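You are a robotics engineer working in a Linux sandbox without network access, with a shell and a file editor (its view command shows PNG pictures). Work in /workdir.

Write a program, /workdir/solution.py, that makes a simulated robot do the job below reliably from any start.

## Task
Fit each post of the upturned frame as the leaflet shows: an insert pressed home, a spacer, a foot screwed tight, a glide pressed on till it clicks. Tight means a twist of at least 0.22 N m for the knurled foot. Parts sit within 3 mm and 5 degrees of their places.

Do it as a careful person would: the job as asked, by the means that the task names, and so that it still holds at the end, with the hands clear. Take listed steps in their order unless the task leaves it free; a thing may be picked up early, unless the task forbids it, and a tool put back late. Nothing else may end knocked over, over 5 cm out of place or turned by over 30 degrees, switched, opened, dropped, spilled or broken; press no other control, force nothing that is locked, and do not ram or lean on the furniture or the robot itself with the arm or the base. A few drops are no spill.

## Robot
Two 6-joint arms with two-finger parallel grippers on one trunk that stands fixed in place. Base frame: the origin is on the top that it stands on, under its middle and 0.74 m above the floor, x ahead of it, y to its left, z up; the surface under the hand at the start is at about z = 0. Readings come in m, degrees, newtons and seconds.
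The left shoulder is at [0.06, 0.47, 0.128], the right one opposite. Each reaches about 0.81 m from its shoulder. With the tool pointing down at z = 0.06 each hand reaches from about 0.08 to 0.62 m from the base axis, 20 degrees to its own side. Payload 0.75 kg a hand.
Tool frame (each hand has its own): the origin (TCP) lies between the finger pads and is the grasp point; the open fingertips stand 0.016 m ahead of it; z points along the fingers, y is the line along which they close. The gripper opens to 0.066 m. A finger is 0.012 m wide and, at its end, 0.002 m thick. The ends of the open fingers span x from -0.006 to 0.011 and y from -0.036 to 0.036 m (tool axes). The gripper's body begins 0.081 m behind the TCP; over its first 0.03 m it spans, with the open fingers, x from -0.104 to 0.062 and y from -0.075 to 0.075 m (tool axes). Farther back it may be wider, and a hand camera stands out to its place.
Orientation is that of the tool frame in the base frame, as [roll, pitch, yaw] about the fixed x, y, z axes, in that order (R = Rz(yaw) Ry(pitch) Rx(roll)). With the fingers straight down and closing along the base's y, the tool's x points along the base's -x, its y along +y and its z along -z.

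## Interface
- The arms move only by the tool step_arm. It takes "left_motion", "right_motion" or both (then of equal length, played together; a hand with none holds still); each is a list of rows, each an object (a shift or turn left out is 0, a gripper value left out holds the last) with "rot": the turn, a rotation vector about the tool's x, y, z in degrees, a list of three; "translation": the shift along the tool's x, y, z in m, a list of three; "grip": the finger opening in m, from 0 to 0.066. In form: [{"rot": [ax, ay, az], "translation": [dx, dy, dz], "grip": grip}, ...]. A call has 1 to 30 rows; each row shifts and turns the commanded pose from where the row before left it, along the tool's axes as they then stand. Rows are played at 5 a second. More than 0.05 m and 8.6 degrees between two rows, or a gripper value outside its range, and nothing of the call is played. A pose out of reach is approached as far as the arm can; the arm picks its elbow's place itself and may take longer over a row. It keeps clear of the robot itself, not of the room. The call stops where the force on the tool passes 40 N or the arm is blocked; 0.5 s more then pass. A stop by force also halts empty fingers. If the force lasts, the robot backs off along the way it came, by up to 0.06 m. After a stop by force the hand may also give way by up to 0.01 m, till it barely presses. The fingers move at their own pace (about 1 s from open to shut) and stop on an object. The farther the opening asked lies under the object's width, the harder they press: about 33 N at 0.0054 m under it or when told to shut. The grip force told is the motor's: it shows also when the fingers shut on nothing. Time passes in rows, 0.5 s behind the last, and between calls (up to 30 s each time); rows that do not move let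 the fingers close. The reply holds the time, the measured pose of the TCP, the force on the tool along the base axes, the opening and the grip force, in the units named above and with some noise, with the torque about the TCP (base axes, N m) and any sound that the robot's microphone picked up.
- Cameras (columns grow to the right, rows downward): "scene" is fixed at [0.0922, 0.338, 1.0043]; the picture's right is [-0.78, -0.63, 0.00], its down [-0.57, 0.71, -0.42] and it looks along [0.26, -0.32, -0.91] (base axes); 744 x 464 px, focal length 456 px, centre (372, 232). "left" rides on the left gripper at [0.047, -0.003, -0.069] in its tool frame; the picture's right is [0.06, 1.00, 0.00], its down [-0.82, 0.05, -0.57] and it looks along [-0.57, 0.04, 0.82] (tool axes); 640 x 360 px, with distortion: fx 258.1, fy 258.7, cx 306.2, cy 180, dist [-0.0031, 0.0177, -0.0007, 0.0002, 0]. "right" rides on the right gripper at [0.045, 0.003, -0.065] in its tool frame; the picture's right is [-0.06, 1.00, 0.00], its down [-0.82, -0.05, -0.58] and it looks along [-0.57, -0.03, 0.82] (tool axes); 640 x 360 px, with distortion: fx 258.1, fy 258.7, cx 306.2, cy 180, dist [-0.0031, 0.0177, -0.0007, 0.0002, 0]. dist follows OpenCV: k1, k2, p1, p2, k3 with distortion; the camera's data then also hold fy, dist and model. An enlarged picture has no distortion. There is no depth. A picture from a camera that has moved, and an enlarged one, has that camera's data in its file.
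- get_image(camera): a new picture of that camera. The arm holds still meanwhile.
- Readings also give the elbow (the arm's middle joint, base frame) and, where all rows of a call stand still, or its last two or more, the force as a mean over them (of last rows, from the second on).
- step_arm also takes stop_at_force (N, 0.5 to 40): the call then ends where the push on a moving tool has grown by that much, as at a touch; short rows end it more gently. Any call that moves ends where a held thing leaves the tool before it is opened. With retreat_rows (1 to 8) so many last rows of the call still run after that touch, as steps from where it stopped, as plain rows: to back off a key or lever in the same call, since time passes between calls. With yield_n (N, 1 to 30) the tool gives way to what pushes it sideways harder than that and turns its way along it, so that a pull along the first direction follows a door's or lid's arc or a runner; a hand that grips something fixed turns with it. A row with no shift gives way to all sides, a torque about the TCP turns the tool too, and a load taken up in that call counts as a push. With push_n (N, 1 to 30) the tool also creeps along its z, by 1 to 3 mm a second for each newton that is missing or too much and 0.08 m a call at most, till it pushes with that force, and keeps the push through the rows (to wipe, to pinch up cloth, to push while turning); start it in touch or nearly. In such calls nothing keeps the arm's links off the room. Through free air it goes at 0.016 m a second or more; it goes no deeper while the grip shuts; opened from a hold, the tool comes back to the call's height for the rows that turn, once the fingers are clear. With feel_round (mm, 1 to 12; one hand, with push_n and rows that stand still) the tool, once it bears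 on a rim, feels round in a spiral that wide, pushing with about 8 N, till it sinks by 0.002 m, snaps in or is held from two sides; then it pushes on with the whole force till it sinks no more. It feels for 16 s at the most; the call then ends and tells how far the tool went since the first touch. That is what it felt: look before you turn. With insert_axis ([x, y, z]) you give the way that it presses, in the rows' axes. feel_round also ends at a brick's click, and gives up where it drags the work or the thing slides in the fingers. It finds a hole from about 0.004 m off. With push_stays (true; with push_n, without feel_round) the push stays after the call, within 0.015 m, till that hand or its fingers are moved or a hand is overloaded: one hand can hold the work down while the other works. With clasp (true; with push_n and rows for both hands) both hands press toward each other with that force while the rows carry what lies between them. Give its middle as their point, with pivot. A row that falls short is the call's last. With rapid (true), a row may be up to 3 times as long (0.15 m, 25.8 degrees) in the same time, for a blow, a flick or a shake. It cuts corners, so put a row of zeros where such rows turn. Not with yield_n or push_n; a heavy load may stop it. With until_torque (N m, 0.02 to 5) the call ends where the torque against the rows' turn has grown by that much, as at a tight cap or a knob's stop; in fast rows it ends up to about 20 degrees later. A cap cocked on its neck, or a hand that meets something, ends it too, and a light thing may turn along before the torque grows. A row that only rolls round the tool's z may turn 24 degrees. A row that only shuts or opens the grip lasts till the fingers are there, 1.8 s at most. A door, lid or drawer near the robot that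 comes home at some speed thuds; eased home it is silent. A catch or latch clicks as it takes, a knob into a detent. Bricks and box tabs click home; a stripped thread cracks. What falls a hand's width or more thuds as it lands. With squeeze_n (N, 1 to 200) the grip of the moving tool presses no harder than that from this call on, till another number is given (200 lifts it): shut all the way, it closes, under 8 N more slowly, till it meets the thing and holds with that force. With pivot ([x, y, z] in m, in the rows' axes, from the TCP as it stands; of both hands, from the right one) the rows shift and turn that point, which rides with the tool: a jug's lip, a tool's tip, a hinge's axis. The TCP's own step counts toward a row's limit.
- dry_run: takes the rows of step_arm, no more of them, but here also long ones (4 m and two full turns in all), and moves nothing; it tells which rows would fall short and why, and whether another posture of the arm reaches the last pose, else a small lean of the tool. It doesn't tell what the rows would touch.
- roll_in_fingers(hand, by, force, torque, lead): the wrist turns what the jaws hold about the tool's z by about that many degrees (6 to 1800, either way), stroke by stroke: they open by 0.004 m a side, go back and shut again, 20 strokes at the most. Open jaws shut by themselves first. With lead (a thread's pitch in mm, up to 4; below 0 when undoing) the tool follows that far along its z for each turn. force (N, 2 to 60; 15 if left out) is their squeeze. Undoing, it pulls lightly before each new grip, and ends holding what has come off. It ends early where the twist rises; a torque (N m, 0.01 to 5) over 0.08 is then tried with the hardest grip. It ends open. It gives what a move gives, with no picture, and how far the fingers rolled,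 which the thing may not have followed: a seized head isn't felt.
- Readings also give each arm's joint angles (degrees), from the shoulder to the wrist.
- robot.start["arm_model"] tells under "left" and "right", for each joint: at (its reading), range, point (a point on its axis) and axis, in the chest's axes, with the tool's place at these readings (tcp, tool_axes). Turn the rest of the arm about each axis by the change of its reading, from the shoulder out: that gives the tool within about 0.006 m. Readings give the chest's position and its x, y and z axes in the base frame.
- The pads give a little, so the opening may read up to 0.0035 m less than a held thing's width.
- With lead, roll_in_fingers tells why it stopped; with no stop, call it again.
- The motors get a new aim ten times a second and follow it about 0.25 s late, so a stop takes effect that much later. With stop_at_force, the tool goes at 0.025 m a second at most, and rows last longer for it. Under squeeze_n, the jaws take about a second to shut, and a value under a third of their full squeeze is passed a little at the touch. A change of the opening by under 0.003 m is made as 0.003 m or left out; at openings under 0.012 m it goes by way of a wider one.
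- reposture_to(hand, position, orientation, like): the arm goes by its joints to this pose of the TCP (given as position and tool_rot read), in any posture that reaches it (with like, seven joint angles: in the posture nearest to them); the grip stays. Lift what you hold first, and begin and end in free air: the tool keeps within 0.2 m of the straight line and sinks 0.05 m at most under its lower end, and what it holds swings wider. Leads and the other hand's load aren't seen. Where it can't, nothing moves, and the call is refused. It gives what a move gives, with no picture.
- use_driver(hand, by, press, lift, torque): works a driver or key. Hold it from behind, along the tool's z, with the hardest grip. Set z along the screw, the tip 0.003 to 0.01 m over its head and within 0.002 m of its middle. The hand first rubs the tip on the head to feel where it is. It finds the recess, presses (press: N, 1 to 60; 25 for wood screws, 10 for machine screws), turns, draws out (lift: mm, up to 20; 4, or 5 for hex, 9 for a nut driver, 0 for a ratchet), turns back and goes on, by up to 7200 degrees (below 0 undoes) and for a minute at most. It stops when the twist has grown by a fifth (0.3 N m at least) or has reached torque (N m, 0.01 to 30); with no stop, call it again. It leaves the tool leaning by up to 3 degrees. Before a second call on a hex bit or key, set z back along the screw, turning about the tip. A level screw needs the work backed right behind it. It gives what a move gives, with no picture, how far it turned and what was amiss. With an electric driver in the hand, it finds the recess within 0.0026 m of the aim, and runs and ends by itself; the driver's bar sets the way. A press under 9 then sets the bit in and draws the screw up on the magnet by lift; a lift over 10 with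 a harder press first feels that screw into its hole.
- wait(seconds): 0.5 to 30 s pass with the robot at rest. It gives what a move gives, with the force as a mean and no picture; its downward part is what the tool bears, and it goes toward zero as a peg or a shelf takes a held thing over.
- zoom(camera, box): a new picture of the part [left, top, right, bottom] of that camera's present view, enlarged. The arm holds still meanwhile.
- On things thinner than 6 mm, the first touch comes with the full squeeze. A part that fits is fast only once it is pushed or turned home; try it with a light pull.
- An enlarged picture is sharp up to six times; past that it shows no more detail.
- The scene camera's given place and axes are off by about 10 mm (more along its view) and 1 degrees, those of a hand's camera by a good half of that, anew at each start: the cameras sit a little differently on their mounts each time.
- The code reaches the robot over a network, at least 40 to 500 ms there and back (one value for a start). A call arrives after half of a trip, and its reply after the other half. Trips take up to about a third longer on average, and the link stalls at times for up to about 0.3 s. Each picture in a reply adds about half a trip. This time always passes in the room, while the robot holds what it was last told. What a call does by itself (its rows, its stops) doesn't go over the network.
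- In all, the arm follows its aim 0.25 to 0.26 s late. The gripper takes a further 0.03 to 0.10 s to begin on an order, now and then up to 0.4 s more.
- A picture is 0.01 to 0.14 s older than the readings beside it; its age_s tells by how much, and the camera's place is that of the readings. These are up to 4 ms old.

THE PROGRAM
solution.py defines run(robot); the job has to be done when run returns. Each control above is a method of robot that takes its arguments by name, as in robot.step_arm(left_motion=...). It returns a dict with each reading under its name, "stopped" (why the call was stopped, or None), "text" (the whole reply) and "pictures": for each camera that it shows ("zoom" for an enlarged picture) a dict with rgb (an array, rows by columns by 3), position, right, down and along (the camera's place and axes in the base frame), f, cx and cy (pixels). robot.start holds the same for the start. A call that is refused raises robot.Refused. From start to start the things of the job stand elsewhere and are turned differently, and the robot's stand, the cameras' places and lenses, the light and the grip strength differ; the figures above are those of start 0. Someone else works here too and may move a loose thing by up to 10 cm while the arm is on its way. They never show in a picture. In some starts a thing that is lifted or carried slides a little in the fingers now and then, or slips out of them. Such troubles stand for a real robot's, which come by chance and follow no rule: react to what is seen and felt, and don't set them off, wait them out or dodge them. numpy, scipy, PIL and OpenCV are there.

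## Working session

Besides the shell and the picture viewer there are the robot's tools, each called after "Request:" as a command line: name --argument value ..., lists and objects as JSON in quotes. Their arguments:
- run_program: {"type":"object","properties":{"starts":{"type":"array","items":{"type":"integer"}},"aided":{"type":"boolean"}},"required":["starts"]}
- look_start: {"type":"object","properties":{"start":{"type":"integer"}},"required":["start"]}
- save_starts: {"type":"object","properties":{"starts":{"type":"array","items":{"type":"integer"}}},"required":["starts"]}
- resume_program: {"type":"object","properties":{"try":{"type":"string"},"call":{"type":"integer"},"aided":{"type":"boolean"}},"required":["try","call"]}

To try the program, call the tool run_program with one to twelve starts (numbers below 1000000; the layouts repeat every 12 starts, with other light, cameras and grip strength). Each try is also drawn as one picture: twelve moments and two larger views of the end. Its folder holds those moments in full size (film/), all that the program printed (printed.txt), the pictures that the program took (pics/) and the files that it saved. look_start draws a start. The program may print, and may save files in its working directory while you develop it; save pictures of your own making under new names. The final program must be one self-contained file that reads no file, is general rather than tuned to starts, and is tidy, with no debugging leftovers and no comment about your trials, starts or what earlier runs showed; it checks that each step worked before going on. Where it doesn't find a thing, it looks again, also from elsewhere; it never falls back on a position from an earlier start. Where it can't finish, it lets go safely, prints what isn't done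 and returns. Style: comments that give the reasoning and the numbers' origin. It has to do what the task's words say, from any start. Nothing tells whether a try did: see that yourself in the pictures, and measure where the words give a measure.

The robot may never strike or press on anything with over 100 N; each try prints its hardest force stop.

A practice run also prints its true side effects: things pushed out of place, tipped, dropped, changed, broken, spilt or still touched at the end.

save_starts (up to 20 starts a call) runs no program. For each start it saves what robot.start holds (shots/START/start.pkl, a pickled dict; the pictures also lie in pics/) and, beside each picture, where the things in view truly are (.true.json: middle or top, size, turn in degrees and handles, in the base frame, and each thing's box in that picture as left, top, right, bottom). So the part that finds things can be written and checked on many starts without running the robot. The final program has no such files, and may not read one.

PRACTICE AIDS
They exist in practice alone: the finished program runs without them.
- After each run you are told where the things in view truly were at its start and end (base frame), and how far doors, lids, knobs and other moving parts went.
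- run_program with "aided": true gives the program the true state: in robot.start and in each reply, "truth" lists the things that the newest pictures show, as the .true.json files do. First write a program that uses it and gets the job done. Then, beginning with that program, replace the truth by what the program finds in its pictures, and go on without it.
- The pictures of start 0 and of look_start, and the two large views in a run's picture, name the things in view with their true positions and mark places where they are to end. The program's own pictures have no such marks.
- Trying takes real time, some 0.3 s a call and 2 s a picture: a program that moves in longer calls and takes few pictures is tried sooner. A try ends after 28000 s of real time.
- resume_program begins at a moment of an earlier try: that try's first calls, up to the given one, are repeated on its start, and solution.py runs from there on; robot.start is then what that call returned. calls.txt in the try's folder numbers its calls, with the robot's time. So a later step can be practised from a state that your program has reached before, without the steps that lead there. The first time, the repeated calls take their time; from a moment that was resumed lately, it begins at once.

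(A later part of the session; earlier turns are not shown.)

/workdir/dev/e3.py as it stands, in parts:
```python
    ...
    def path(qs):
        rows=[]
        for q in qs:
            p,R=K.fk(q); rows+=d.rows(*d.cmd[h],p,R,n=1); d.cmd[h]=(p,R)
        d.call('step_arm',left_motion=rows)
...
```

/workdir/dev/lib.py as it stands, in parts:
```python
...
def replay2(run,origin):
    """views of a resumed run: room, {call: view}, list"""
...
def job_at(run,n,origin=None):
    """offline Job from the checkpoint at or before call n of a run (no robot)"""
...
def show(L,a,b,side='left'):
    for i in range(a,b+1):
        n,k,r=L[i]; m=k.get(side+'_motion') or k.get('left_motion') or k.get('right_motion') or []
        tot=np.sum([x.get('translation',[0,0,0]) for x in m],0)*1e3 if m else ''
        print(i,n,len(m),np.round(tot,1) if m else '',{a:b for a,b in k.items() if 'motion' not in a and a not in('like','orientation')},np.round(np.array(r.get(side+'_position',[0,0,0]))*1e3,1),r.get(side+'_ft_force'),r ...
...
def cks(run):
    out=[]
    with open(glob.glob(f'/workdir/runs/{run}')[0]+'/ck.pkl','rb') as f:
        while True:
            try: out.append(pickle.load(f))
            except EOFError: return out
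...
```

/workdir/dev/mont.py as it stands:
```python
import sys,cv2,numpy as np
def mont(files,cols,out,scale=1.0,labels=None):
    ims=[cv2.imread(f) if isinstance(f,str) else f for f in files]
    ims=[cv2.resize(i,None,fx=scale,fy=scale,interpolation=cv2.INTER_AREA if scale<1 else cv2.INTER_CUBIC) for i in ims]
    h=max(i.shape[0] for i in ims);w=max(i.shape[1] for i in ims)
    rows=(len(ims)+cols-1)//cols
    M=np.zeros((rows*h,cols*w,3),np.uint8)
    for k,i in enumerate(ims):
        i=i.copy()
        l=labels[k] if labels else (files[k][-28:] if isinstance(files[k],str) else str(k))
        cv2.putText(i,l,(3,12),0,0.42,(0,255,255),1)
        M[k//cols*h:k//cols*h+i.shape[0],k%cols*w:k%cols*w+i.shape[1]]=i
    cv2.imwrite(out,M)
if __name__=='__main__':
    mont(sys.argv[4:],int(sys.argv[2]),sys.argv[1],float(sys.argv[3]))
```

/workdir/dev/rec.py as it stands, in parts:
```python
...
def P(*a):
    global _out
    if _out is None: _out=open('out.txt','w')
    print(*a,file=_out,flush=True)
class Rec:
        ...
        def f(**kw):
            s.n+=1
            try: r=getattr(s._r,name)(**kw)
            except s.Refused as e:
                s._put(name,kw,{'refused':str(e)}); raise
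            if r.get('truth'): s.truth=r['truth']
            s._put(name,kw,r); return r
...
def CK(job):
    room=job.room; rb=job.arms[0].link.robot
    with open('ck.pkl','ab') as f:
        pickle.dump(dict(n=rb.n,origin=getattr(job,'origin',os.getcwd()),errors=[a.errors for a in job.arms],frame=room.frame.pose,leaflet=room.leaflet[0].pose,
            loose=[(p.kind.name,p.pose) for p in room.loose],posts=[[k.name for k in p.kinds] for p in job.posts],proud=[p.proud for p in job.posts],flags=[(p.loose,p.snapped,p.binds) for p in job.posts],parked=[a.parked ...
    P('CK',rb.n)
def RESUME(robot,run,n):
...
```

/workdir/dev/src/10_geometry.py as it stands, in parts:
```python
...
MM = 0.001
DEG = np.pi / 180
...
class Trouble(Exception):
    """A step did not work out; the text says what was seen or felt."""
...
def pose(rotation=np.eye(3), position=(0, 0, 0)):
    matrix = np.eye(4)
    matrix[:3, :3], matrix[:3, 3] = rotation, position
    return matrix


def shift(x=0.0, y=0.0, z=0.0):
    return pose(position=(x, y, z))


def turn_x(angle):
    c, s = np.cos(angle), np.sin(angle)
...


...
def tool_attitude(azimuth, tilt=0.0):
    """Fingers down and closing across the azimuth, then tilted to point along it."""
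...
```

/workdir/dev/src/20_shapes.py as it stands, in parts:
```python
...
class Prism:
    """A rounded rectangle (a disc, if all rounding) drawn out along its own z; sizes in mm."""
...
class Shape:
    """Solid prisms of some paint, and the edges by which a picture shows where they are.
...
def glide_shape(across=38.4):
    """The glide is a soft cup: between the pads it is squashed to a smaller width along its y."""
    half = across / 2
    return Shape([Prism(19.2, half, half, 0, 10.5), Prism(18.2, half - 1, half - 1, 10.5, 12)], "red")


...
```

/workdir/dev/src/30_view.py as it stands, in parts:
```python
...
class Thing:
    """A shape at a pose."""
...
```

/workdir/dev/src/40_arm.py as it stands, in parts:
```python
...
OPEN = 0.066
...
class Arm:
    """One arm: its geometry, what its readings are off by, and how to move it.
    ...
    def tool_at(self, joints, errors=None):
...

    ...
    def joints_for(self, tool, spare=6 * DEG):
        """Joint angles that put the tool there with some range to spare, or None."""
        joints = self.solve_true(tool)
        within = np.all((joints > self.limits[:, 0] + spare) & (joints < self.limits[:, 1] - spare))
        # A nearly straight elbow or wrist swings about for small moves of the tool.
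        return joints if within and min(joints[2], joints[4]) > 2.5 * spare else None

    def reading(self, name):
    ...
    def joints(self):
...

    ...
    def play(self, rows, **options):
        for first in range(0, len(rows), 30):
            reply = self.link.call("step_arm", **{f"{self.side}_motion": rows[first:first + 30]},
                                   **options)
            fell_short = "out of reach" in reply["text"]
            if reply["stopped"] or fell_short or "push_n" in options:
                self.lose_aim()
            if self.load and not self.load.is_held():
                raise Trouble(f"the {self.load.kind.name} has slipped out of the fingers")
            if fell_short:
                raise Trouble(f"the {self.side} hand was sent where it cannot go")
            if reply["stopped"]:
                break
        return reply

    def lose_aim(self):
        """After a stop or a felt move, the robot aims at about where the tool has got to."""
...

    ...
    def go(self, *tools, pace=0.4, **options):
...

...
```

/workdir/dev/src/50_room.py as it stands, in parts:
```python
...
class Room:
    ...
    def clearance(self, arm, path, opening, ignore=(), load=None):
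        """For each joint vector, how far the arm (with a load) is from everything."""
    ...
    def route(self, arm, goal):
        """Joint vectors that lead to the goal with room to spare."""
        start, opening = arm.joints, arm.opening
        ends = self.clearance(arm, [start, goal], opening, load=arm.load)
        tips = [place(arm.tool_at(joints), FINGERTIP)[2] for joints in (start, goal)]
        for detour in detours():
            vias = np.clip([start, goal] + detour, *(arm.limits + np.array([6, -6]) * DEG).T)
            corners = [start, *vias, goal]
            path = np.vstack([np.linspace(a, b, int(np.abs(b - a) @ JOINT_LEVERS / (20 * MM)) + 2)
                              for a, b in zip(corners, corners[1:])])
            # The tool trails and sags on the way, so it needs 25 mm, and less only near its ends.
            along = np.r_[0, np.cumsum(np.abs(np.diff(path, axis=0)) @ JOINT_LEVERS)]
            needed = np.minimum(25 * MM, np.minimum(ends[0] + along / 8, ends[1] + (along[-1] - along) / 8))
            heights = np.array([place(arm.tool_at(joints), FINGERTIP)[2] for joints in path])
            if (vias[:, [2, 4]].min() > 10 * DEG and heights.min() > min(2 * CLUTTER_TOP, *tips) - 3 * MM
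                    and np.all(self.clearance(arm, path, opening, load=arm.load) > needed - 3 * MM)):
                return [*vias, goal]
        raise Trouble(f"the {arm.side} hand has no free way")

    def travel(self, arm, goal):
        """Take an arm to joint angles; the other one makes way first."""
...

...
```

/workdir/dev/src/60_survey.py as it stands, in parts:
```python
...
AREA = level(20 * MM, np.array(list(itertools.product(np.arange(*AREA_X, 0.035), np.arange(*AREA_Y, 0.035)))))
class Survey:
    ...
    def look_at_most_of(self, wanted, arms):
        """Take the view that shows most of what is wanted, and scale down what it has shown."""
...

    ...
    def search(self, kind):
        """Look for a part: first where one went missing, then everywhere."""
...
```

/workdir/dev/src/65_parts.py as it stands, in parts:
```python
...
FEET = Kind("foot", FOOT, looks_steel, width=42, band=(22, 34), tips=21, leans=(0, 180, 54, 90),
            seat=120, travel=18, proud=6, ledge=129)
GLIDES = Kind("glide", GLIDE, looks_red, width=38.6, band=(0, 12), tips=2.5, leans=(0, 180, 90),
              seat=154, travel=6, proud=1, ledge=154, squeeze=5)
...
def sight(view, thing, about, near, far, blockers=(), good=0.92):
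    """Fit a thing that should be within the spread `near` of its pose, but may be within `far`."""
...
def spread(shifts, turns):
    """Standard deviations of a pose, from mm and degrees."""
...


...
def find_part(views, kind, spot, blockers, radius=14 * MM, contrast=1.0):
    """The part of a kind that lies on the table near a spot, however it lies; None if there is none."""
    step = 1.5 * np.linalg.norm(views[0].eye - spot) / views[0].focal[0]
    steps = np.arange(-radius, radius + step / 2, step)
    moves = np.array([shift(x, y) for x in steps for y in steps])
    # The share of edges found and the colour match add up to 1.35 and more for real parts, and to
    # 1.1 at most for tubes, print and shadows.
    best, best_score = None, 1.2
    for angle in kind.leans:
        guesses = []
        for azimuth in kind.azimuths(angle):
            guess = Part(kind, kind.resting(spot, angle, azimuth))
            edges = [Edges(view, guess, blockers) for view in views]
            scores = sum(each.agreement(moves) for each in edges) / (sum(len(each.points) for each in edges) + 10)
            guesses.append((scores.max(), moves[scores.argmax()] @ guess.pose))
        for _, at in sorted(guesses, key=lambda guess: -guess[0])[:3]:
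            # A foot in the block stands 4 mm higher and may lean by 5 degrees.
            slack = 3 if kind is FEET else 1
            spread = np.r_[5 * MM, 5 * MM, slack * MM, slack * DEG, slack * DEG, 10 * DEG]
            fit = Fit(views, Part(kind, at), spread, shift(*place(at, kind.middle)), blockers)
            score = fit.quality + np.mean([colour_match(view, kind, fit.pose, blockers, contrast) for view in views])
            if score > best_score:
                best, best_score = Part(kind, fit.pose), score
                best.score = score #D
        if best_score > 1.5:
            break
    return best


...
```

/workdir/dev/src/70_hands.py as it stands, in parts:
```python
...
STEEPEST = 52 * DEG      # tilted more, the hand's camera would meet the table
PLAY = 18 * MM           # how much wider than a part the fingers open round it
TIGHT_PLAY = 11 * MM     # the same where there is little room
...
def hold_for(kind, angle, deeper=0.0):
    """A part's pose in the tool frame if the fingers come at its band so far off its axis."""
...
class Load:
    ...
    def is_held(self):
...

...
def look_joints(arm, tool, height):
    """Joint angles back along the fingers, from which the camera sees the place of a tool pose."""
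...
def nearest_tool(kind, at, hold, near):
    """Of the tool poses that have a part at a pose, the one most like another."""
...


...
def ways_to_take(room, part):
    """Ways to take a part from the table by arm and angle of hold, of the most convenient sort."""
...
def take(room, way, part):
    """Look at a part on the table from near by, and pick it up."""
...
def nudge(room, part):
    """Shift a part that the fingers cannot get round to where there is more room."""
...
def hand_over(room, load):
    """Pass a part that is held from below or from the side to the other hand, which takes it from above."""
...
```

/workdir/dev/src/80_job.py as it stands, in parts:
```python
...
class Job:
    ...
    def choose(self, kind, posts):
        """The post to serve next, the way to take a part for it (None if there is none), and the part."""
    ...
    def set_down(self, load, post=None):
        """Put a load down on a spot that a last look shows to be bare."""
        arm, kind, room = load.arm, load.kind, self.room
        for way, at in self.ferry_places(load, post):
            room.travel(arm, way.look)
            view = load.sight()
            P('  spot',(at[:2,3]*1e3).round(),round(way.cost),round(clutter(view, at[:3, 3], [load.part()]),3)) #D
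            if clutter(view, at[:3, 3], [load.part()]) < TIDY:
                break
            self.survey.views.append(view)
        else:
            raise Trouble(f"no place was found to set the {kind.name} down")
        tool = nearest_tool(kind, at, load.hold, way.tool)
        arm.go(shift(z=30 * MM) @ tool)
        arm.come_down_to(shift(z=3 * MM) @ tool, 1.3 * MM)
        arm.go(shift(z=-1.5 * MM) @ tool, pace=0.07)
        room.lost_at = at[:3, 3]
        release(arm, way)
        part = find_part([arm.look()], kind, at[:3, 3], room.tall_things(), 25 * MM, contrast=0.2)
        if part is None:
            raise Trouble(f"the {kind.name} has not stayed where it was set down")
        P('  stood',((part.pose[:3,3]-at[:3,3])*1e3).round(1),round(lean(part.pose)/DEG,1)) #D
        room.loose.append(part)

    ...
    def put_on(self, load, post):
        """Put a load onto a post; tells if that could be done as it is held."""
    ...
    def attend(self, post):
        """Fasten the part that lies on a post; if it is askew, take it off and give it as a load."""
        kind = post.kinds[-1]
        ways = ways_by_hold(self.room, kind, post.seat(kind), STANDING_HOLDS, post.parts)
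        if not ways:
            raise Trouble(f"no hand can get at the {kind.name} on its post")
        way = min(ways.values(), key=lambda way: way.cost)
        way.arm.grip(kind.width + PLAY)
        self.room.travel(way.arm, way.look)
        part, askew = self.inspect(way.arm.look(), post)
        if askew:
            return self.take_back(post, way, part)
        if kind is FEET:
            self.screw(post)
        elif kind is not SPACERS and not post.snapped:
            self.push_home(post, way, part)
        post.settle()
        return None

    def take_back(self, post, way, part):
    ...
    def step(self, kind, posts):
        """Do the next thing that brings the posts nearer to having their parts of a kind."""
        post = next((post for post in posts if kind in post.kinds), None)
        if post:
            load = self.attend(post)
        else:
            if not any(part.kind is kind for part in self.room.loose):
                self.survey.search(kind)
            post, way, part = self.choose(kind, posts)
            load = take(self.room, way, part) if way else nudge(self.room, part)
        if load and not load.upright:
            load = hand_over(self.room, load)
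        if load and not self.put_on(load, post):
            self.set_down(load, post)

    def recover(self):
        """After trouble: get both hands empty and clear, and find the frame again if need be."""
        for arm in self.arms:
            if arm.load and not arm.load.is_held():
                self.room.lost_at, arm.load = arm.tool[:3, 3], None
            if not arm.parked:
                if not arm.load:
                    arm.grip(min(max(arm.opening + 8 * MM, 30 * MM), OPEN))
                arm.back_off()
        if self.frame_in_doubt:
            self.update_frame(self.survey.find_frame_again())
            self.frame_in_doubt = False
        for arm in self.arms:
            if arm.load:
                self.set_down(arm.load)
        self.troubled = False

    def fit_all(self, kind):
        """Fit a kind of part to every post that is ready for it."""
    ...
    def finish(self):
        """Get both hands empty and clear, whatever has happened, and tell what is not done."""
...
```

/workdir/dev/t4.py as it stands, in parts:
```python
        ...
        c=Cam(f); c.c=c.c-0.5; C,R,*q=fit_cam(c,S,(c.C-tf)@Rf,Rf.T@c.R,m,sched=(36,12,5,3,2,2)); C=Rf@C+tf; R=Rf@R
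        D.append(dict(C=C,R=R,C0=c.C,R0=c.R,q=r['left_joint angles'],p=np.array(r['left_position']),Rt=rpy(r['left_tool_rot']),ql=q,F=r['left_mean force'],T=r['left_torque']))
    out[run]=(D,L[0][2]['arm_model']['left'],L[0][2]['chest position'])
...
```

```bash
cd /workdir/dev; cat build.py; cat e15.py | head -20; python - <<'E'
exec(open('/workdir/dev/lib.py').read())
for s in (10,11,9):
    print(s,[(c['n'],sum(map(len,c['posts']))) for c in cks(f'020_start{s}')])
E
```

```text
import sys,glob,re
src=''.join(open(f).read() for f in sorted(glob.glob('/workdir/dev/src/*.py')))
if len(sys.argv)>1: src+=open('/workdir/dev/rec.py').read()+''.join(open(f).read() for f in sys.argv[1:])
else: src=''.join(l for l in src.splitlines(True) if not l.rstrip().endswith('#D'))
open('/workdir/solution.py','w').write(src); compile(src,'solution.py','exec')
def run(robot):
    robot=Rec(robot)
    try:
        job=RESUME(robot,'018_start3',149); room=job.room; out=[]
        for arm in job.arms: room.park(arm)
        arm=job.arms[0]; part=min((p for p in room.loose if p.kind is SPACERS),key=lambda p:np.linalg.norm(p.middle-arm.shoulder)); P(part.middle)
        arm.grip(SPACERS.width+TIGHT_PLAY); rob=room.robot
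        for ang in np.arange(-50,51,10)*DEG:
            for spin in np.arange(0,360,7.5)*DEG:
                tool=tool_for(part.pose,hold_for(SPACERS,ang),spin); q=arm.joints_for(tool,3*DEG)
                if q is None: continue
                room.robot=rob; g1=room.clearance(arm,[q],arm.opening,[part])[0]
                room.robot=[]; g0=room.clearance(arm,[q],arm.opening,[part])[0]
                if g0<-.012: continue
                up=q-np.array([0,20,15,0,0,0])*DEG
                path=np.vstack([np.linspace(arm.aim,up,19)[1:],np.linspace(up,q+arm.lead(q),10)[1:]]); last=arm.links(arm.aim)[2]; rows=[]
                for j in path:
                    T=arm.links(j)[2]; st=to_vector(inverse(last)@T); rows.append({"translation":st[:3].tolist(),"rot":(st[3:]/DEG).tolist()}); last=T
                try: t=robot.dry_run(**{arm.side+'_motion':rows})['text']
                except robot.Refused as e: t='REFUSED '+str(e)
10 [(68, 0), (92, 1), (116, 1), (139, 2), (158, 2), (183, 3), (202, 3), (229, 4), (250, 4), (273, 5), (277, 5), (309, 6), (313, 6), (347, 7), (351, 7), (377, 8), (381, 8), (409, 9), (507, 9), (550, 10), (629, 10), (654, 11), (734, 11), (759, 12), (841, 12), (868, 13), (889, 13), (916, 14), (935, 14), (960, 15), (980, 15), (1007, 16), (1030, 16)]
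11 [(71, 0), (101, 1), (120, 1), (148, 2), (169, 2), (198, 3), (217, 3), (247, 4), (269, 4), (303, 5), (307, 5), (377, 6), (383, 6), (427, 7), (432, 7), (468, 8), (472, 8), (497, 9), (580, 9), (606, 10), (685, 10), (716, 11), (789, 11), (832, 12), (914, 12), (941, 13), (961, 13), (984, 14), (1003, 14), (1032, 15), (1054, 15), (1079, 16), (1099, 16)]
9 [(65, 0), (89, 1), (108, 1), (147, 2), (167, 2), (192, 3), (210, 3), (247, 4), (267, 4), (313, 5), (317, 5), (345, 6), (350, 6), (394, 7), (398, 7), (430, 8), (434, 8), (461, 9), (550, 9), (573, 10), (648, 10), (673, 11), (755, 11), (781, 12), (875, 12), (900, 13), (921, 13), (946, 14), (967, 14), (991, 15), (1017, 15), (1040, 15), (1061, 15), (1085, 16), (1104, 16)]
```

```bash
cd /workdir/dev; cat > e20.py <<'E'
def run(robot):
    robot=Rec(robot)
    try:
        job=RESUME(robot,'020_start9',875); room=job.room
        gl=[p for p in room.loose if p.kind is GLIDES][:3]
        for p in gl:
          try:
            p.pose=p.pose@shift(z=.012)@turn_x(np.pi)
            GLIDES.leans=np.array([180,0,90])*DEG
            ways=ways_to_take(room,p); way=min(ways.values(),key=lambda w:w.cost)
            load=take(room,way,p); P('upright',load.upright)
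            load=hand_over(room,load)
            GLIDES.leans=np.array([0,180,90])*DEG
            job.set_down(load)
            P([t for t in robot.truth if 'glide' in t['name']])
            room.lost_at=room.loose[-1].middle
            for i in range(3):
                wanted=np.exp(-np.linalg.norm(AREA[:, :2]-room.lost_at[:2],axis=1)/0.05)
                job.survey.look_at_most_of(wanted,room.arms); P('view',robot.n,room.lost_at)
          except Trouble as t:
            P('TROUBLE',robot.n,t); job.recover()
          CK(job)
    except Exception: P(traceback.format_exc())
E
python build.py e20.py
```

```text
(no output)
```

Request:
resume_program --try "020_start9" --call 875 --aided true

```text
start 9: the program ran to its end; ended at 2360 s after 78 calls; force stops 0; side effects: lf glide3 is still touched; picture: runs/021_start9/film.png
truly, at the start (base frame, m): upturned stool frame middle [0.335, 0.165, 0.06], turned -90.0 degrees; brass spacer middle [0.446, 0.416, 0.006], turned -28.0 degrees; brass spacer middle [0.592, 0.455, 0.006], turned 139.0 degrees; brass spacer middle [0.376, 0.411, 0.006], turned -54.0 degrees; brass spacer middle [0.18, 0.397, 0.006], turned -99.0 degrees; push-in insert middle [0.277, 0.513, 0.015], turned -122.0 degrees; knurled foot middle [0.074, -0.2, 0.02], turned 105.0 degrees; rubber glide middle [0.12, -0.122, 0.006], turned -2.0 degrees; push-in insert middle [0.474, 0.291, 0.015], turned 42.0 degrees; knurled foot middle [0.406, -0.142, 0.02], turned 67.0 degrees; rubber glide middle [0.411, -0.066, 0.006], turned 42.0 degrees; push-in insert middle [0.249, 0.377, 0.015], turned 103.0 degrees; knurled foot middle [0.141, 0.176, 0.02], turned 95.0 degrees; rubber glide middle [0.491, 0.179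, 0.006], turned 74.0 degrees; push-in insert middle [0.163, 0.286, 0.015], turned -85.0 degrees; knurled foot middle [0.191, 0.074, 0.02], turned 45.0 degrees
truly, at the end (base frame, m): upturned stool frame middle [0.334, 0.165, 0.06], turned -90.0 degrees; push-in insert middle [0.409, 0.04, 0.115], turned 90.0 degrees; knurled foot middle [0.409, 0.04, 0.14], turned 158.0 degrees; rubber glide middle [0.12, -0.122, 0.006], turned -2.0 degrees; push-in insert middle [0.409, 0.29, 0.115], turned 180.0 degrees; knurled foot middle [0.259, 0.04, 0.14], turned 96.0 degrees; rubber glide middle [0.411, -0.066, 0.006], turned 42.0 degrees; push-in insert middle [0.259, 0.04, 0.115], turned 0.0 degrees; knurled foot middle [0.259, 0.29, 0.14], turned -144.0 degrees; rubber glide middle [0.491, 0.179, 0.006], turned 74.0 degrees; push-in insert middle [0.259, 0.29, 0.115], turned 90.0 degrees; knurled foot middle [0.409, 0.29, 0.14], turned -121.0 degrees; rubber glide middle [0.128, 0.073, 0.067], turned -28.0 degrees; foot block middle [0.295, -0.12, 0.011], turned -90.0 degrees; short tube middle [0.285, -0.38, 0.013], turned 0.0 degrees; short tube middle [0.445, -0.38, 0.013], turned 0.0 degrees
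```

```bash
cd /workdir
sed -e 's/np.float[0-9]*//g' runs/021_start9/out.txt | cut -c1-220 | tail -50
```

```text
  load 913 0.97 153 [ 0.  -0.   0.  -0.1 -0.1  0.7]
  spot [370. 490.] 1 1.0
  load 916 0.97 153 [ 0.  -0.  -0.  -0.1  0.   0.5]
  spot [125. 105.] 1 1.0
  load 919 0.97 154 [ 0.  -0.  -0.  -0.2 -0.   0.5]
  spot [440. 525.] 1 1.0
  load 922 0.98 154 [ 0.  -0.   0.  -0.1 -0.1  0.4]
  spot [405. 525.] 2 1.0
  load 925 0.98 154 [ 0.  -0.  -0.  -0.1  0.   0.5]
  spot [370. 525.] 2 1.0
  load 928 0.97 154 [-0.  -0.   0.  -0.1 -0.   0.4]
  spot [440. 385.] 7 1.0
TROUBLE 928 no place was found to set the glide down
  load 932 0.97 154 [ 0.  -0.  -0.   0.2  0.   0.4]
  spot [405. 455.] 1 1.0
  load 935 0.97 156 [ 0.   0.  -0.  -0.3 -0.2  0.1]
  spot [125. 105.] 1 1.0
  load 938 0.97 155 [-0.  -0.   0.   0.1 -0.1  0.5]
  spot [335. 455.] 1 1.0
  load 941 0.98 155 [ 0.  -0.  -0.  -0.1 -0.1  0.3]
  spot [510. 525.] 2 1.0
  load 944 0.99 156 [ 0.  -0.   0.  -0.1  0.1  0.3]
  spot [475. 385.] 2 1.0
  load 947 0.97 154 [ 0.  -0.  -0.  -0.1 -0.1  0.3]
  spot [125.  35.] 2 1.0
  load 950 0.99 152 [-0.  -0.   0.   0.   0.1  0.3]
  spot [335. 385.] 3 1.0
  load 953 0.99 152 [ 0.   0.  -0.  -0.   0.   0.2]
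  spot [125.  70.] 3 1.0
Traceback (most recent call last):
  File "solution.py", line 2403, in run
    job.set_down(load)
    ~~~~~~~~~~~~^^^^^^
  File "solution.py", line 1980, in set_down
    raise Trouble(f"no place was found to set the {kind.name} down")
<run_path>.Trouble: no place was found to set the glide down

During handling of the above exception, another exception occurred:

Traceback (most recent call last):
  File "solution.py", line 2410, in run
    P('TROUBLE',robot.n,t); job.recover()
                            ~~~~~~~~~~~^^
  File "solution.py", line 2258, in recover
    self.set_down(arm.load)
    ~~~~~~~~~~~~~^^^^^^^^^^
  File "solution.py", line 1980, in set_down
    raise Trouble(f"no place was found to set the {kind.name} down")
<run_path>.Trouble: no place was found to set the glide down
```

```bash
cd /workdir; grep -h -B0 "spot" runs/020_start*/out.txt | head -30 | tr '\n' ';'; sed -e 's/np.float[0-9]*//g' runs/021_start9/out.txt | cut -c1-220 | head -14; ls runs/021_start9/pics | tail -22 | tr '\n' ' '; python - <<'E'
import glob,cv2,numpy as np
fs=sorted(glob.glob('/workdir/runs/021_start9/pics/*.png'),key=lambda f:int(f.split('/')[-1].split('_')[0]))
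fs=fs[-20:]
ims=[cv2.imread(fs[i]) for i in (0,2,3,5)]
cv2.imwrite('/tmp/w/a.png',np.vstack([np.hstack(ims[:2]),np.hstack(ims[2:])]))
E
```

```text
  spot [195. -70.] 0 1.0;--;  spot [160.  70.] 1 0.014;--;  spot [160.  70.] 0 0.0; take 882 glide right [ 510. -148.    6.] 180 1 18 1.91 [-3. -1. -2.] 179.9
   cdt 1 [-0.7  0.9  0.2] 0.2
  gripped 0.0371 3.8
upright False
  load 892 0.96 80 [-1.  -0.2 -1.3  0.  -0.8 -0.2]
  meet 894 7 0.89 [-0.5  1.2  3.1 -0.5 -0.2  0.3] [ 41.  16.  90. 106.  47.  84.] [ -33.   13.   93. -104.   59.    6.]
   cdt 2 [0.5 0.2 1. ] 0.4
  gripped 0.0374 5.1
  load 904 0.92 153 [ 1.3  0.1  0.   0.5 -0.4  0.6]
  load 907 0.97 155 [-0.  -0.   0.   0.  -0.2  0.9]
  spot [440. 490.] 1 1.0
  load 910 0.97 152 [ 0.  -0.  -0.  -0.  -0.   0.8]
  spot [405. 490.] 1 1.0
  load 913 0.97 153 [ 0.  -0.   0.  -0.1 -0.1  0.7]
959_right.json 959_right.png 961_left.json 961_left.png 971_left.json 971_left.png 975_left.json 975_left.png 978_left.json 978_left.png 981_left.json 981_left.png 984_left.json 984_left.png 987_left.json 987_left.png 990_left.json 990_left.png 993_left.json 993_left.png 996_left.json 996_left.png 
```

View /tmp/w/a.png

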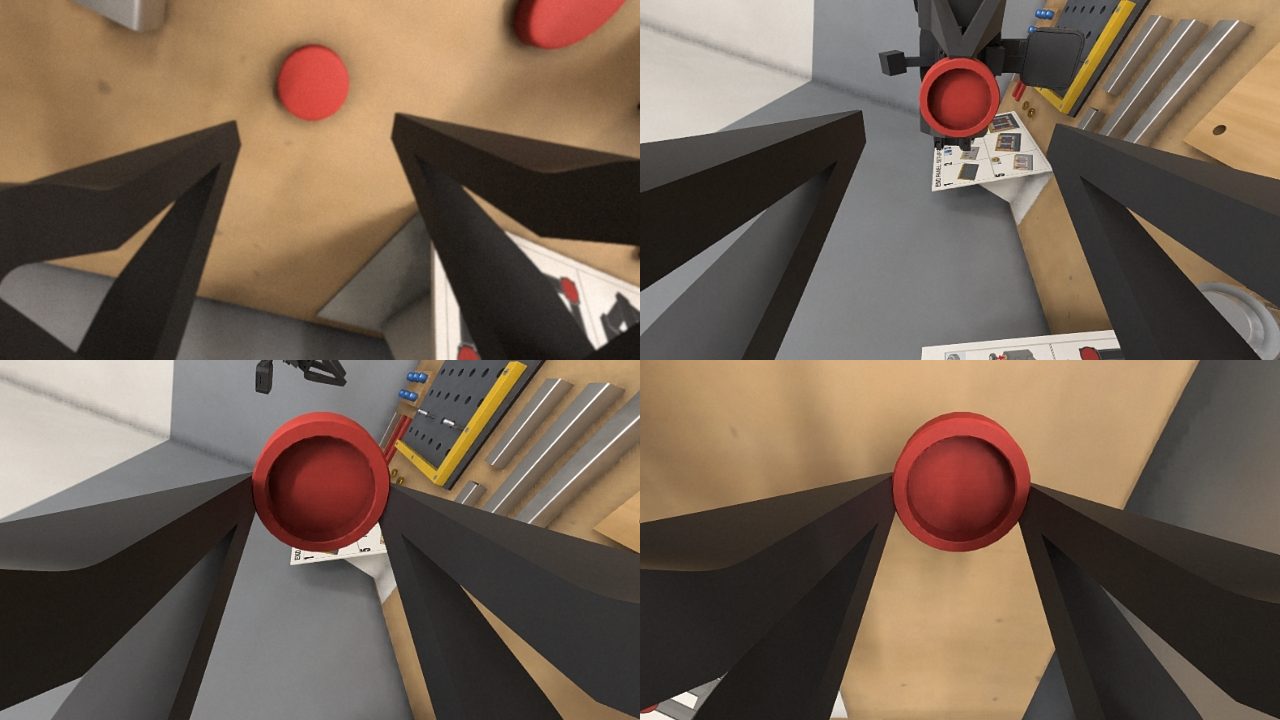

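```bash
cd /workdir; cat > /tmp/w/p3.py <<'E'
import sys; sys.path.insert(0,'/workdir/dev'); from ed import *
sub('20_shapes.py','''    return Shape([Prism(19.2, half, half, 0, 10.5), Prism(18.2, half - 1, half - 1, 10.5, 12)], "red")
''','''    return Shape([Prism(19.2, half, half, 0, 10.5), Prism(18.2, half - 1, half - 1, 10.5, 12)], "red",
                 marks=[(Prism(15, half - 4.2, half - 4.2, 0, 0), 0, -1, 0)])
''')
sub('65_parts.py','''            if score > best_score:
''','''            # Upside down, a glide shows all that it does upright, and the rim of its hollow as well.
            score += 0.2 * (kind is GLIDES and np.cos(angle) < -0.9)
            if score > best_score:
''')
sub('65_parts.py','        if best_score > 1.5:\n','        if best_score > 1.5 and kind is not GLIDES:\n')
sub('80_job.py','''            room.travel(arm, way.look)
            view = load.sight()
            P('  spot''','''            # From straight above, the load would hide the spot.
            looks = [look_joints(arm, way.tool @ shift(y=aside), 70 * MM) for aside in (55 * MM, -55 * MM)]
            room.travel(arm, next((joints for joints in looks if joints is not None
                                   and room.clearance(arm, [joints], OPEN, load=load)[0] > 10 * MM), way.look))
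            view = load.sight()
            P('  spot''')
sub('80_job.py','''        tool = nearest_tool(kind, at, load.hold, way.tool)
        arm.go(shift(z=30''','''        tool = nearest_tool(kind, at, load.hold, way.tool)
        room.travel(arm, way.look)
        arm.go(shift(z=30''')
sub('80_job.py','''        if askew:
            return self.take_back(post, way, part)
''','''        if askew or post.binds and kind is not FEET and post.proud > kind.proud + 3 * MM:
            return self.take_back(post, way, part)
''')
cut('80_job.py','        if post:\n            load = self.attend','    def recover','''        # A part that would not go home is seen afresh on the table; it may be upside down.
        suspect = post and post.binds
        if post:
            load = self.attend(post)
        else:
            if not any(part.kind is kind for part in self.room.loose):
                self.survey.search(kind)
            post, way, part = self.choose(kind, posts)
            load = take(self.room, way, part) if way else nudge(self.room, part)
        if load and not load.upright:
            load = hand_over(self.room, load)
        if load and (suspect or not self.put_on(load, post)):
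            self.set_down(load, post)

''')
E
python /tmp/w/p3.py; cat > /tmp/w/t7.py <<'E'
exec(open('/workdir/dev/lib.py').read())
room,V,L=replay2('021_start9','020_start9')
print(sorted(V))
v=V[907] if 907 in V else V[sorted(V)[4]]
tool=v.arm.tool_at(v.joints)
at=tool@hold_for(GLIDES,0)@shift(z=.012)@turn_x(np.pi)
for r in (14.4,14.7,15,15.3,15.6):
    half=37.4/2
    sh=Shape([Prism(19.2, half, half, 0, 10.5), Prism(18.2, half - 1, half - 1, 10.5, 12)], "red",marks=[(Prism(r, half -19.2+r, half -19.2+r, 0, 0), 0, -1, 0)])
    f=sight(v,Thing(sh,at),at,spread((2,2,2),(2,2,2)),spread((4,4,4),(2,2,2)),good=2); print(r,f.quality,f.count)
E
python /tmp/w/t7.py
```

```text
[882, 892, 894, 904, 907, 910, 913, 916, 919, 922, 925, 928, 932, 935, 938, 941, 944, 947, 950, 953]
14.4 0.6138613861386139 202
14.7 0.7254901960784313 204
15 0.8755980861244019 209
15.3 1.0 208
15.6 0.9607843137254902 204
```

```bash
cd /workdir/dev; sed -i 's/Prism(15, half - 4.2, half - 4.2, 0, 0)/Prism(15.3, half - 3.9, half - 3.9, 0, 0)/' src/20_shapes.py; cat > e20.py <<'E'
def run(robot):
    robot=Rec(robot)
    try:
        job=RESUME(robot,'020_start9',875); room=job.room
        gl=[p for p in room.loose if p.kind is GLIDES][:2]
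        for p in gl:
          try:
            ways=ways_to_take(room,p); way=min(ways.values(),key=lambda w:w.cost)
            load=take(room,way,p); load.hold=load.hold@shift(z=.012)@turn_x(np.pi); load.upright=False
            load=hand_over(room,load)
            load.hold=load.hold@shift(z=.012)@turn_x(np.pi); load.upright=False; load.lean=np.pi
            job.set_down(load)
            P([t for t in robot.truth if 'glide' in t['name']])
          except Trouble as t:
            P('TROUBLE',robot.n,t); job.recover()
          CK(job)
        room.loose=[]
        job.fit_all(GLIDES); job.finish()
    except Exception: P(traceback.format_exc())
E
python build.py e20.py
```

```text
(no output)
```

Request:
resume_program --try "020_start9" --call 875 --aided true

```text
start 9: the program ran to its end; ended at 3383 s after 468 calls; force stops 0; side effects: none; picture: runs/022_start9/film.png
truly, at the start (base frame, m): upturned stool frame middle [0.335, 0.165, 0.06], turned -90.0 degrees; brass spacer middle [0.446, 0.416, 0.006], turned -28.0 degrees; brass spacer middle [0.592, 0.455, 0.006], turned 139.0 degrees; brass spacer middle [0.376, 0.411, 0.006], turned -54.0 degrees; brass spacer middle [0.18, 0.397, 0.006], turned -99.0 degrees; push-in insert middle [0.277, 0.513, 0.015], turned -122.0 degrees; knurled foot middle [0.074, -0.2, 0.02], turned 105.0 degrees; rubber glide middle [0.12, -0.122, 0.006], turned -2.0 degrees; push-in insert middle [0.474, 0.291, 0.015], turned 42.0 degrees; knurled foot middle [0.406, -0.142, 0.02], turned 67.0 degrees; rubber glide middle [0.411, -0.066, 0.006], turned 42.0 degrees; push-in insert middle [0.249, 0.377, 0.015], turned 103.0 degrees; knurled foot middle [0.141, 0.176, 0.02], turned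 95.0 degrees; rubber glide middle [0.491, 0.179, 0.006], turned 74.0 degrees; push-in insert middle [0.163, 0.286, 0.015], turned -85.0 degrees; knurled foot middle [0.191, 0.074, 0.02], turned 45.0 degrees
truly, at the end (base frame, m): upturned stool frame middle [0.334, 0.165, 0.06], turned -90.0 degrees; brass spacer middle [0.409, 0.29, 0.132], turned -22.0 degrees; brass spacer middle [0.409, 0.04, 0.132], turned -147.0 degrees; push-in insert middle [0.409, 0.04, 0.115], turned 90.0 degrees; knurled foot middle [0.409, 0.04, 0.14], turned 158.0 degrees; rubber glide middle [0.409, 0.29, 0.16], turned 119.0 degrees; push-in insert middle [0.409, 0.29, 0.115], turned 180.0 degrees; knurled foot middle [0.259, 0.04, 0.14], turned 96.0 degrees; rubber glide middle [0.409, 0.04, 0.16], turned 60.0 degrees; push-in insert middle [0.259, 0.04, 0.115], turned 0.0 degrees; knurled foot middle [0.259, 0.29, 0.14], turned -144.0 degrees; rubber glide middle [0.259, 0.29, 0.16], turned 179.0 degrees; push-in insert middle [0.259, 0.29, 0.115], turned 90.0 degrees; knurled foot middle [0.409, 0.29, 0.14], turned -121.0 degrees; rubber glide middle [0.259, 0.04, 0.16], turned 53.0 degrees; short tube middle [0.285, -0.38, 0.013], turned 0.0 degrees
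Setback: the right hand was sent where it cannot go.
Setback: the fingers closed to 12 mm, not on the glide.
Setback: the glide lies differently now.
Setback: the glide lies differently now.
```

```bash
cd /workdir; sed -e 's/np.float[0-9]*//g' runs/022_start9/out.txt | grep -v -e press -e "  post" -e cdt -e "  load" -e match| cut -c1-200 | sed -e "s/'size.*tilt/tilt/" | head -70
```

```text
 take 882 glide right [ 510. -148.    6.] 0 1 18 1.9 [-2.8 -0.9 -0.4] 0.1
  gripped 0.0371 7.6
  meet 896 7 0.89 [ 0.2 -1.1  3.9  0.5  0.3  0.1] [ 42.  17.  90. 107.  47.  83.] [ -33.   13.   93. -104.   59.    6.]
  gripped 0.0378 5.0
  spot [405. 490.] 1 0.0
  stood [-1.1 -0.  -0.2] 179.8
[{'name': 'rubber glide', 'centre': [0.12, -0.122, 0.006], tilt': 0, 'foot_top_z': [0.0, 0.012]}, {'name': 'rubber glide', 'centre': [0.411, -0.066, 0.006]
CK 918
 take 923 glide right [ 135. -119.    6.] 0 1 18 1.84 [-2.1  1.1  0.7] 0.1
  gripped 0.0374 3.9
  meet 937 7 0.88 [-0.1 -1.2  3.3  0.1  0.5  0.1] [ 42.  16.  90. 106.  47.  84.] [ -33.   13.   93. -104.   59.    6.]
  gripped 0.0378 4.8
  spot [335. 455.] 1 0.0
  stood [-0.9 -0.1  0. ] 179.8
[{'name': 'rubber glide', 'centre': [0.329, 0.448, 0.006], tilt': 180, 'foot_top_z': [0.0, 0.012]}, {'name': 'rubber glide', 'centre': [0.411, -0.066, 0.0
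CK 960
 choose [[51, 51], [51, 51], [51, 51], [51, 51]] [1, 1, 2, 1]
 take 967 glide left [403. 490.   6.] 180 1 18 2.16 [ 0.6  0.3 -0.6] 179.3
  gripped 0.0374 2.8
  meet 982 7 0.82 [0.3 1.  3.2 0.4 1.  0. ] [ -41.   20.   85. -106.   52.  -84.] [ 34.   9.  98. 104.  54.  -5.]
  gripped 0.0378 4.6
  spot [160. -35.] 0 0.0
  stood [1.3 0.1 0.5] 0.3
CK 1004
 choose [[51, 1], [51, 1], [51, 5], [51, 1]] [1, 1, 2, 1]
TROUBLE 1007 the right hand was sent where it cannot go
 choose [[53, 1], [53, 1], [53, 5], [53, 1]] [1, 1, 2, 1]
 take 1014 glide left [334. 455.   6.] 180 3 18 2.17 [ 0.4  0.2 -0.3] 179.2
  gripped 0.0374 3.8
  meet 1028 7 0.89 [0.4 0.8 2.5 0.6 0.5 0.2] [ -41.   20.   85. -106.   52.  -84.] [ 34.   9.  98. 104.  54.  -5.]
  gripped 0.0382 4.2
  spot [125. 105.] 2 0.0
  stood [ 1.5 -0.   0.6] 0.2
CK 1051
 choose [[1, 1], [1, 1], [5, 5], [1, 1]] [1, 1, 2, 1]
 take 1057 glide left [126. 105.   7.] 0 1 18 1.96 [ 1.5 -1.  -0.5] 0.2
  gripped 0.0374 3.7
  over 1073 [1.2 0.3 7.5]
  down 1.0 [1.  0.1 1.5] [1.4, 0.2, 6.0]
CK 1079
  top 1083 glide ((0.65), (1.0), [-0.1, 0.0, -0.2, 0.0]) ((1.0), (1.0), [-1.0, 0.2, 1.6, 1.0]) [('g', [410, 290, 162], 0), ('i', [409, 290, 115], 0), ('f', [409, 290, 140], 0)]
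    ! 1093 snap None
  top 1099 glide ((0.63), (0.99), [-0.0, 0.0, -2.0, 0.0]) ((0.98), (1.0), [-1.0, 0.4, 0.3, 2.2]) [('g', [409, 290, 160], 0), ('i', [409, 290, 115], 0), ('f', [409, 290, 140], 0)]
CK 1099
 choose [[1], [1], [5]] [1, 1, 2]
 take 1103 glide left [161. -35.   6.] 0 1 18 1.96 [ 1.9 -0.9 -0.2] 0.0
  gripped 0.0115 10.1
TROUBLE 1109 the fingers closed to 12 mm, not on the glide
 choose [[6], [6], [9]] [1, 1, 2]
 take 1115 glide left [163. -36.   6.] 0 5 18 1.99 [ 1.  -1.9 12.7] 91.2
TROUBLE 1115 the glide lies differently now
 choose [[60], [60], [60]] [1, 1, 2]
 take 1124 glide right [164. -38.  19.] 110 10 18 1.63 [-2.3  0.6 -0.3] 91.4
TROUBLE 1124 the glide lies differently now
 choose [[1000], [1000], [1000]] [1, 1, 2]
 take 1131 glide right [162. -37.  19.] 180 0 18 1.9 [-0.3  0.6 -0.1] 90.1
 nudge 1131 0 [ 21.  -4. -13.] [-30.   5.   0.] 158
 take 1141 glide right [141. -33.  19.] 180 0 18 2.02 [ -9.4 -10.6 -11.6] 179.5
CK 1141
 choose [[53], [53], [53]] [1, 1, 2]
 take 1147 glide left [132. -44.   7.] 180 3 18 2.12 [ 1.4 -0.9 -1.1] 179.1
  gripped 0.0382 4.4
  meet 1162 7 0.85 [ 0.2  0.9  3.   0.8 -0.3  0.2] [ -41.   20.   85. -106.   52.  -84.] [ 34.   9.  98. 104.  54.  -5.]
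  gripped 0.0378 5.1
  spot [125.  70.] 1 0.0
  stood [ 0.9 -0.1  0.8] 0.3
CK 1186
 choose [[2], [2], [5]] [1, 1, 2]
 take 1192 glide left [126.  70.   7.] 0 2 18 1.94 [ 1.5 -1.1 -0.6] 0.3
  gripped 0.0374 4.1
```

```bash
cd /workdir; grep -A4 "take 1103" runs/022_start9/out.txt; cat > /tmp/w/t8.py <<'E'
exec(open('/workdir/dev/lib.py').read())
room,V,L=replay2('022_start9','020_start9'); n0=875
show(L,1004-n0,1008-n0,'right'); t=L[1007-n0][2]['text']; i=t.find('out of reach'); print(t[i-100:i+250])
show(L,1103-n0,1111-n0)
for n in range(1103,1112): print(n,[(t['centre'],t.get('tilt')) for t in L[n-n0][2].get('truth') or [] if 'glide' in t['name'] and t['centre'][0]<.2],L[n-n0][2].get('left_joint angles'))
E
python /tmp/w/t8.py | cut -c1-200
```

```text
 take 1103 glide left [161. -35.   6.] 0 1 18 1.96 [ 1.9 -0.9 -0.2] 0.0
   cdt 4 [ 1.1  1.  -1.6] -1.2
  gripped 0.0115 10.1
TROUBLE 1109 the fingers closed to 12 mm, not on the glide
 choose [[6], [6], [9]] [1, 1, 2]
129 get_image 0  {'camera': 'right'} [0. 0. 0.] None None   
130 step_arm 1 [0. 0. 0.] {} [147.1 -12.1  78. ] [-0.4, -0.5, -1.5] 0.0562   
131 step_arm 30 [ 140.6 -510.7 -445.4] {} [ 226.6 -487.   411.3] [0.6, 0.6, 1.5] 0.0562   
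132 step_arm 8 [-21.2 -21.5 141.5] {} [ 207.4 -494.7  414. ] [0.2, -0.5, 2.9] 0.0562   
133 step_arm 1 [0. 0. 0.] {} [ 207.2 -495.1  413.5] [0.6, 0.7, 2.2] 0.0641   
ngles: [-1.8, -56.1, 0.0, 103.0, -5.8, 86.4, 6.8]
right_elbow: [-0.1559, -0.463, 0.3451]
right hand out of reach, approached as far as the arm can: row 2 (row 2: the arm can't take that pose from this posture; short by 0.012 m and 2.0 degrees)
right joints allow a turn about the tool's z of: [190.0, -210.0]
chest position: [0.0, -0.0001, 0.1281]
ch
228 get_image 0  {'camera': 'left'} [0. 0. 0.] None None   
229 step_arm 4 [-3.7  8.6 46.7] {} [156.8 -34.9  38.2] [0.4, -0.4, 0.5] 0.0565   
230 step_arm 15 [-0.2 -2.9 18.2] {'stop_at_force': 25} [155.1 -34.7  19.1] [-0.1, -1.4, 1.2] 0.0565   
231 step_arm 15 [-1.7 -2.4 -1. ] {'stop_at_force': 25} [157.9 -36.   20.2] [-0.4, -1.3, 0.5] 0.0565   
232 step_arm 15 [-0.1 -3.2 -0. ] {'stop_at_force': 25} [154.9 -36.9  20. ] [1.0, 0.4, 0.1] 0.0565   
233 step_arm 15 [ 0.  -1.1 -0.2] {'stop_at_force': 25} [154.1 -36.8  18.7] [0.4, -0.5, 0.5] 0.0565   
234 step_arm 1 [0. 0. 0.] {'squeeze_n': 5} [152.  -35.5  17.8] [0.5, 0.7, 2.7] 0.0115   
235 step_arm 1 [0. 0. 0.] {} [151.8 -35.5  17.7] [-1.0, 0.2, 0.9] 0.0306   
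236 step_arm 6 [ -3.1  -3.8 -50.9] {} [151.8 -36.5  52.4] [1.4, -0.5, -2.6] 0.0306   
1103 [([0.15, -0.039, 0.006], 0)] None
1104 [([0.15, -0.039, 0.006], 0)] [78.0, 38.2, 0.0, 69.0, 3.0, 74.1, 1.2]
1105 [([0.132, -0.046, 0.019], 90)] [78.2, 39.3, 0.0, 70.9, 3.1, 71.0, 1.1]
1106 [([0.137, -0.045, 0.019], 90)] [78.0, 39.7, 0.0, 70.0, 2.9, 71.6, 1.5]
1107 [([0.137, -0.045, 0.019], 90)] [78.3, 39.9, 0.0, 69.7, 3.1, 72.0, 1.4]
1108 [([0.137, -0.045, 0.019], 90)] [78.3, 39.9, 0.0, 69.8, 3.2, 71.8, 1.3]
1109 [([0.151, -0.041, 0.019], 90)] [78.5, 40.0, 0.0, 70.1, 3.2, 71.9, 1.7]
1110 [([0.151, -0.041, 0.019], 90)] [78.5, 40.0, 0.0, 70.1, 3.2, 71.9, 1.7]
1111 [([0.151, -0.041, 0.019], 90)] [78.5, 38.2, 0.0, 66.3, 3.2, 77.9, 1.7]
```

```bash
cd /workdir; cat > /tmp/w/p4.py <<'E'
import sys; sys.path.insert(0,'/workdir/dev'); from ed import *
sub('70_hands.py','PLAY = 18 * MM ','PLAY = 22 * MM ')
sub('40_arm.py','''        return joints if within and min(joints[2], joints[4]) > 2.5 * spare else None
''','''        # So does the base if the wrist is nearly above it.
        steady = min(joints[2], joints[4]) > 2.5 * spare and self.outreach(joints) > 35 * MM
        return joints if within and steady else None

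    def outreach(self, joints):
        """How far the wrist stands out from the axis of the arm's base."""
        return np.sin(np.cumsum(joints[..., 1:3], axis=-1)) @ self.lengths[:2]
''')
sub('50_room.py','''                    and np.all(self.clearance''','''                    and arm.outreach(path).min() > min(60 * MM, *arm.outreach(path[[0, -1]])) - 3 * MM
                    and np.all(self.clearance''')
E
python /tmp/w/p4.py; cat > dev/e21.py <<'E'
# chaos: staged drops
_rng=np.random.default_rng(os.getpid()+int(time.time())); _play=Arm.play; _grasp=grasp; CH=dict(left=None); CHAOS_P=0.4
def grasp(arm,part,squeeze=None):
    load=_grasp(arm,part,squeeze)
    CH['left']=int(_rng.choice([_rng.integers(1,12),_rng.integers(8,30),_rng.integers(25,70)],p=[.3,.5,.2])) if _rng.random()<CHAOS_P else None
    return load
def play(self,rows,**o):
    if self.load and CH['left'] is not None and 'until_torque' not in o:
        k=CH['left']; CH['left']-=len(rows)
        if k<len(rows) and not any('grip' in r for r in rows):
            CH['left']=None; load,self.load=self.load,None
            rows=[dict(r) for r in rows[:k+2]]; rows[k]['grip']=float(min(self.opening+.012,OPEN))
            _play(self,rows+[{}]*2); P('DROP',self.link.robot.n,load.kind.name,(self.tool[:3,3]*1e3).round()); self.lose_aim()
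            _play(self,[{'grip':0.0}]); self.load=load
            if load.is_held(): return self.link.readings
            raise Trouble(f"the {load.kind.name} was dropped on purpose")
        CH['left']=max(CH['left'],0)
    return _play(self,rows,**o)
Arm.play=play
STEPS=70
def print(*a,**k):
    if 'file' in k: return __import__('builtins').print(*a,**k)
    if not str(a[0]).startswith('Setback'): __import__('builtins').print(*a)
E
cd dev; python build.py e21.py; python - <<'E'
exec(open('/workdir/dev/lib.py').read())
job=job_at('020_start9',500); a=job.arms[0]
print(a.outreach(np.array([[0,-45,93,0,0,0],[0,30,60,0,0,0]])*DEG), a.outreach(np.array([0,30,60,0,0,0])*DEG))
print(job.room.route(a,a.joints_for(shift(.3,.4,.25)@tool_attitude(0,0))))
E
```

```text
[0.0067 0.4529] 0.452944787329029
[array([-1.1086,  0.3379,  0.8617, -0.0002,  1.5765, -1.0536]), array([-0.3011, -0.4115,  1.2472, -0.0517,  1.5384, -0.3892]), array([-0.2835, -0.1589,  1.6576, -0.0564,  1.6667, -0.2491])]
```

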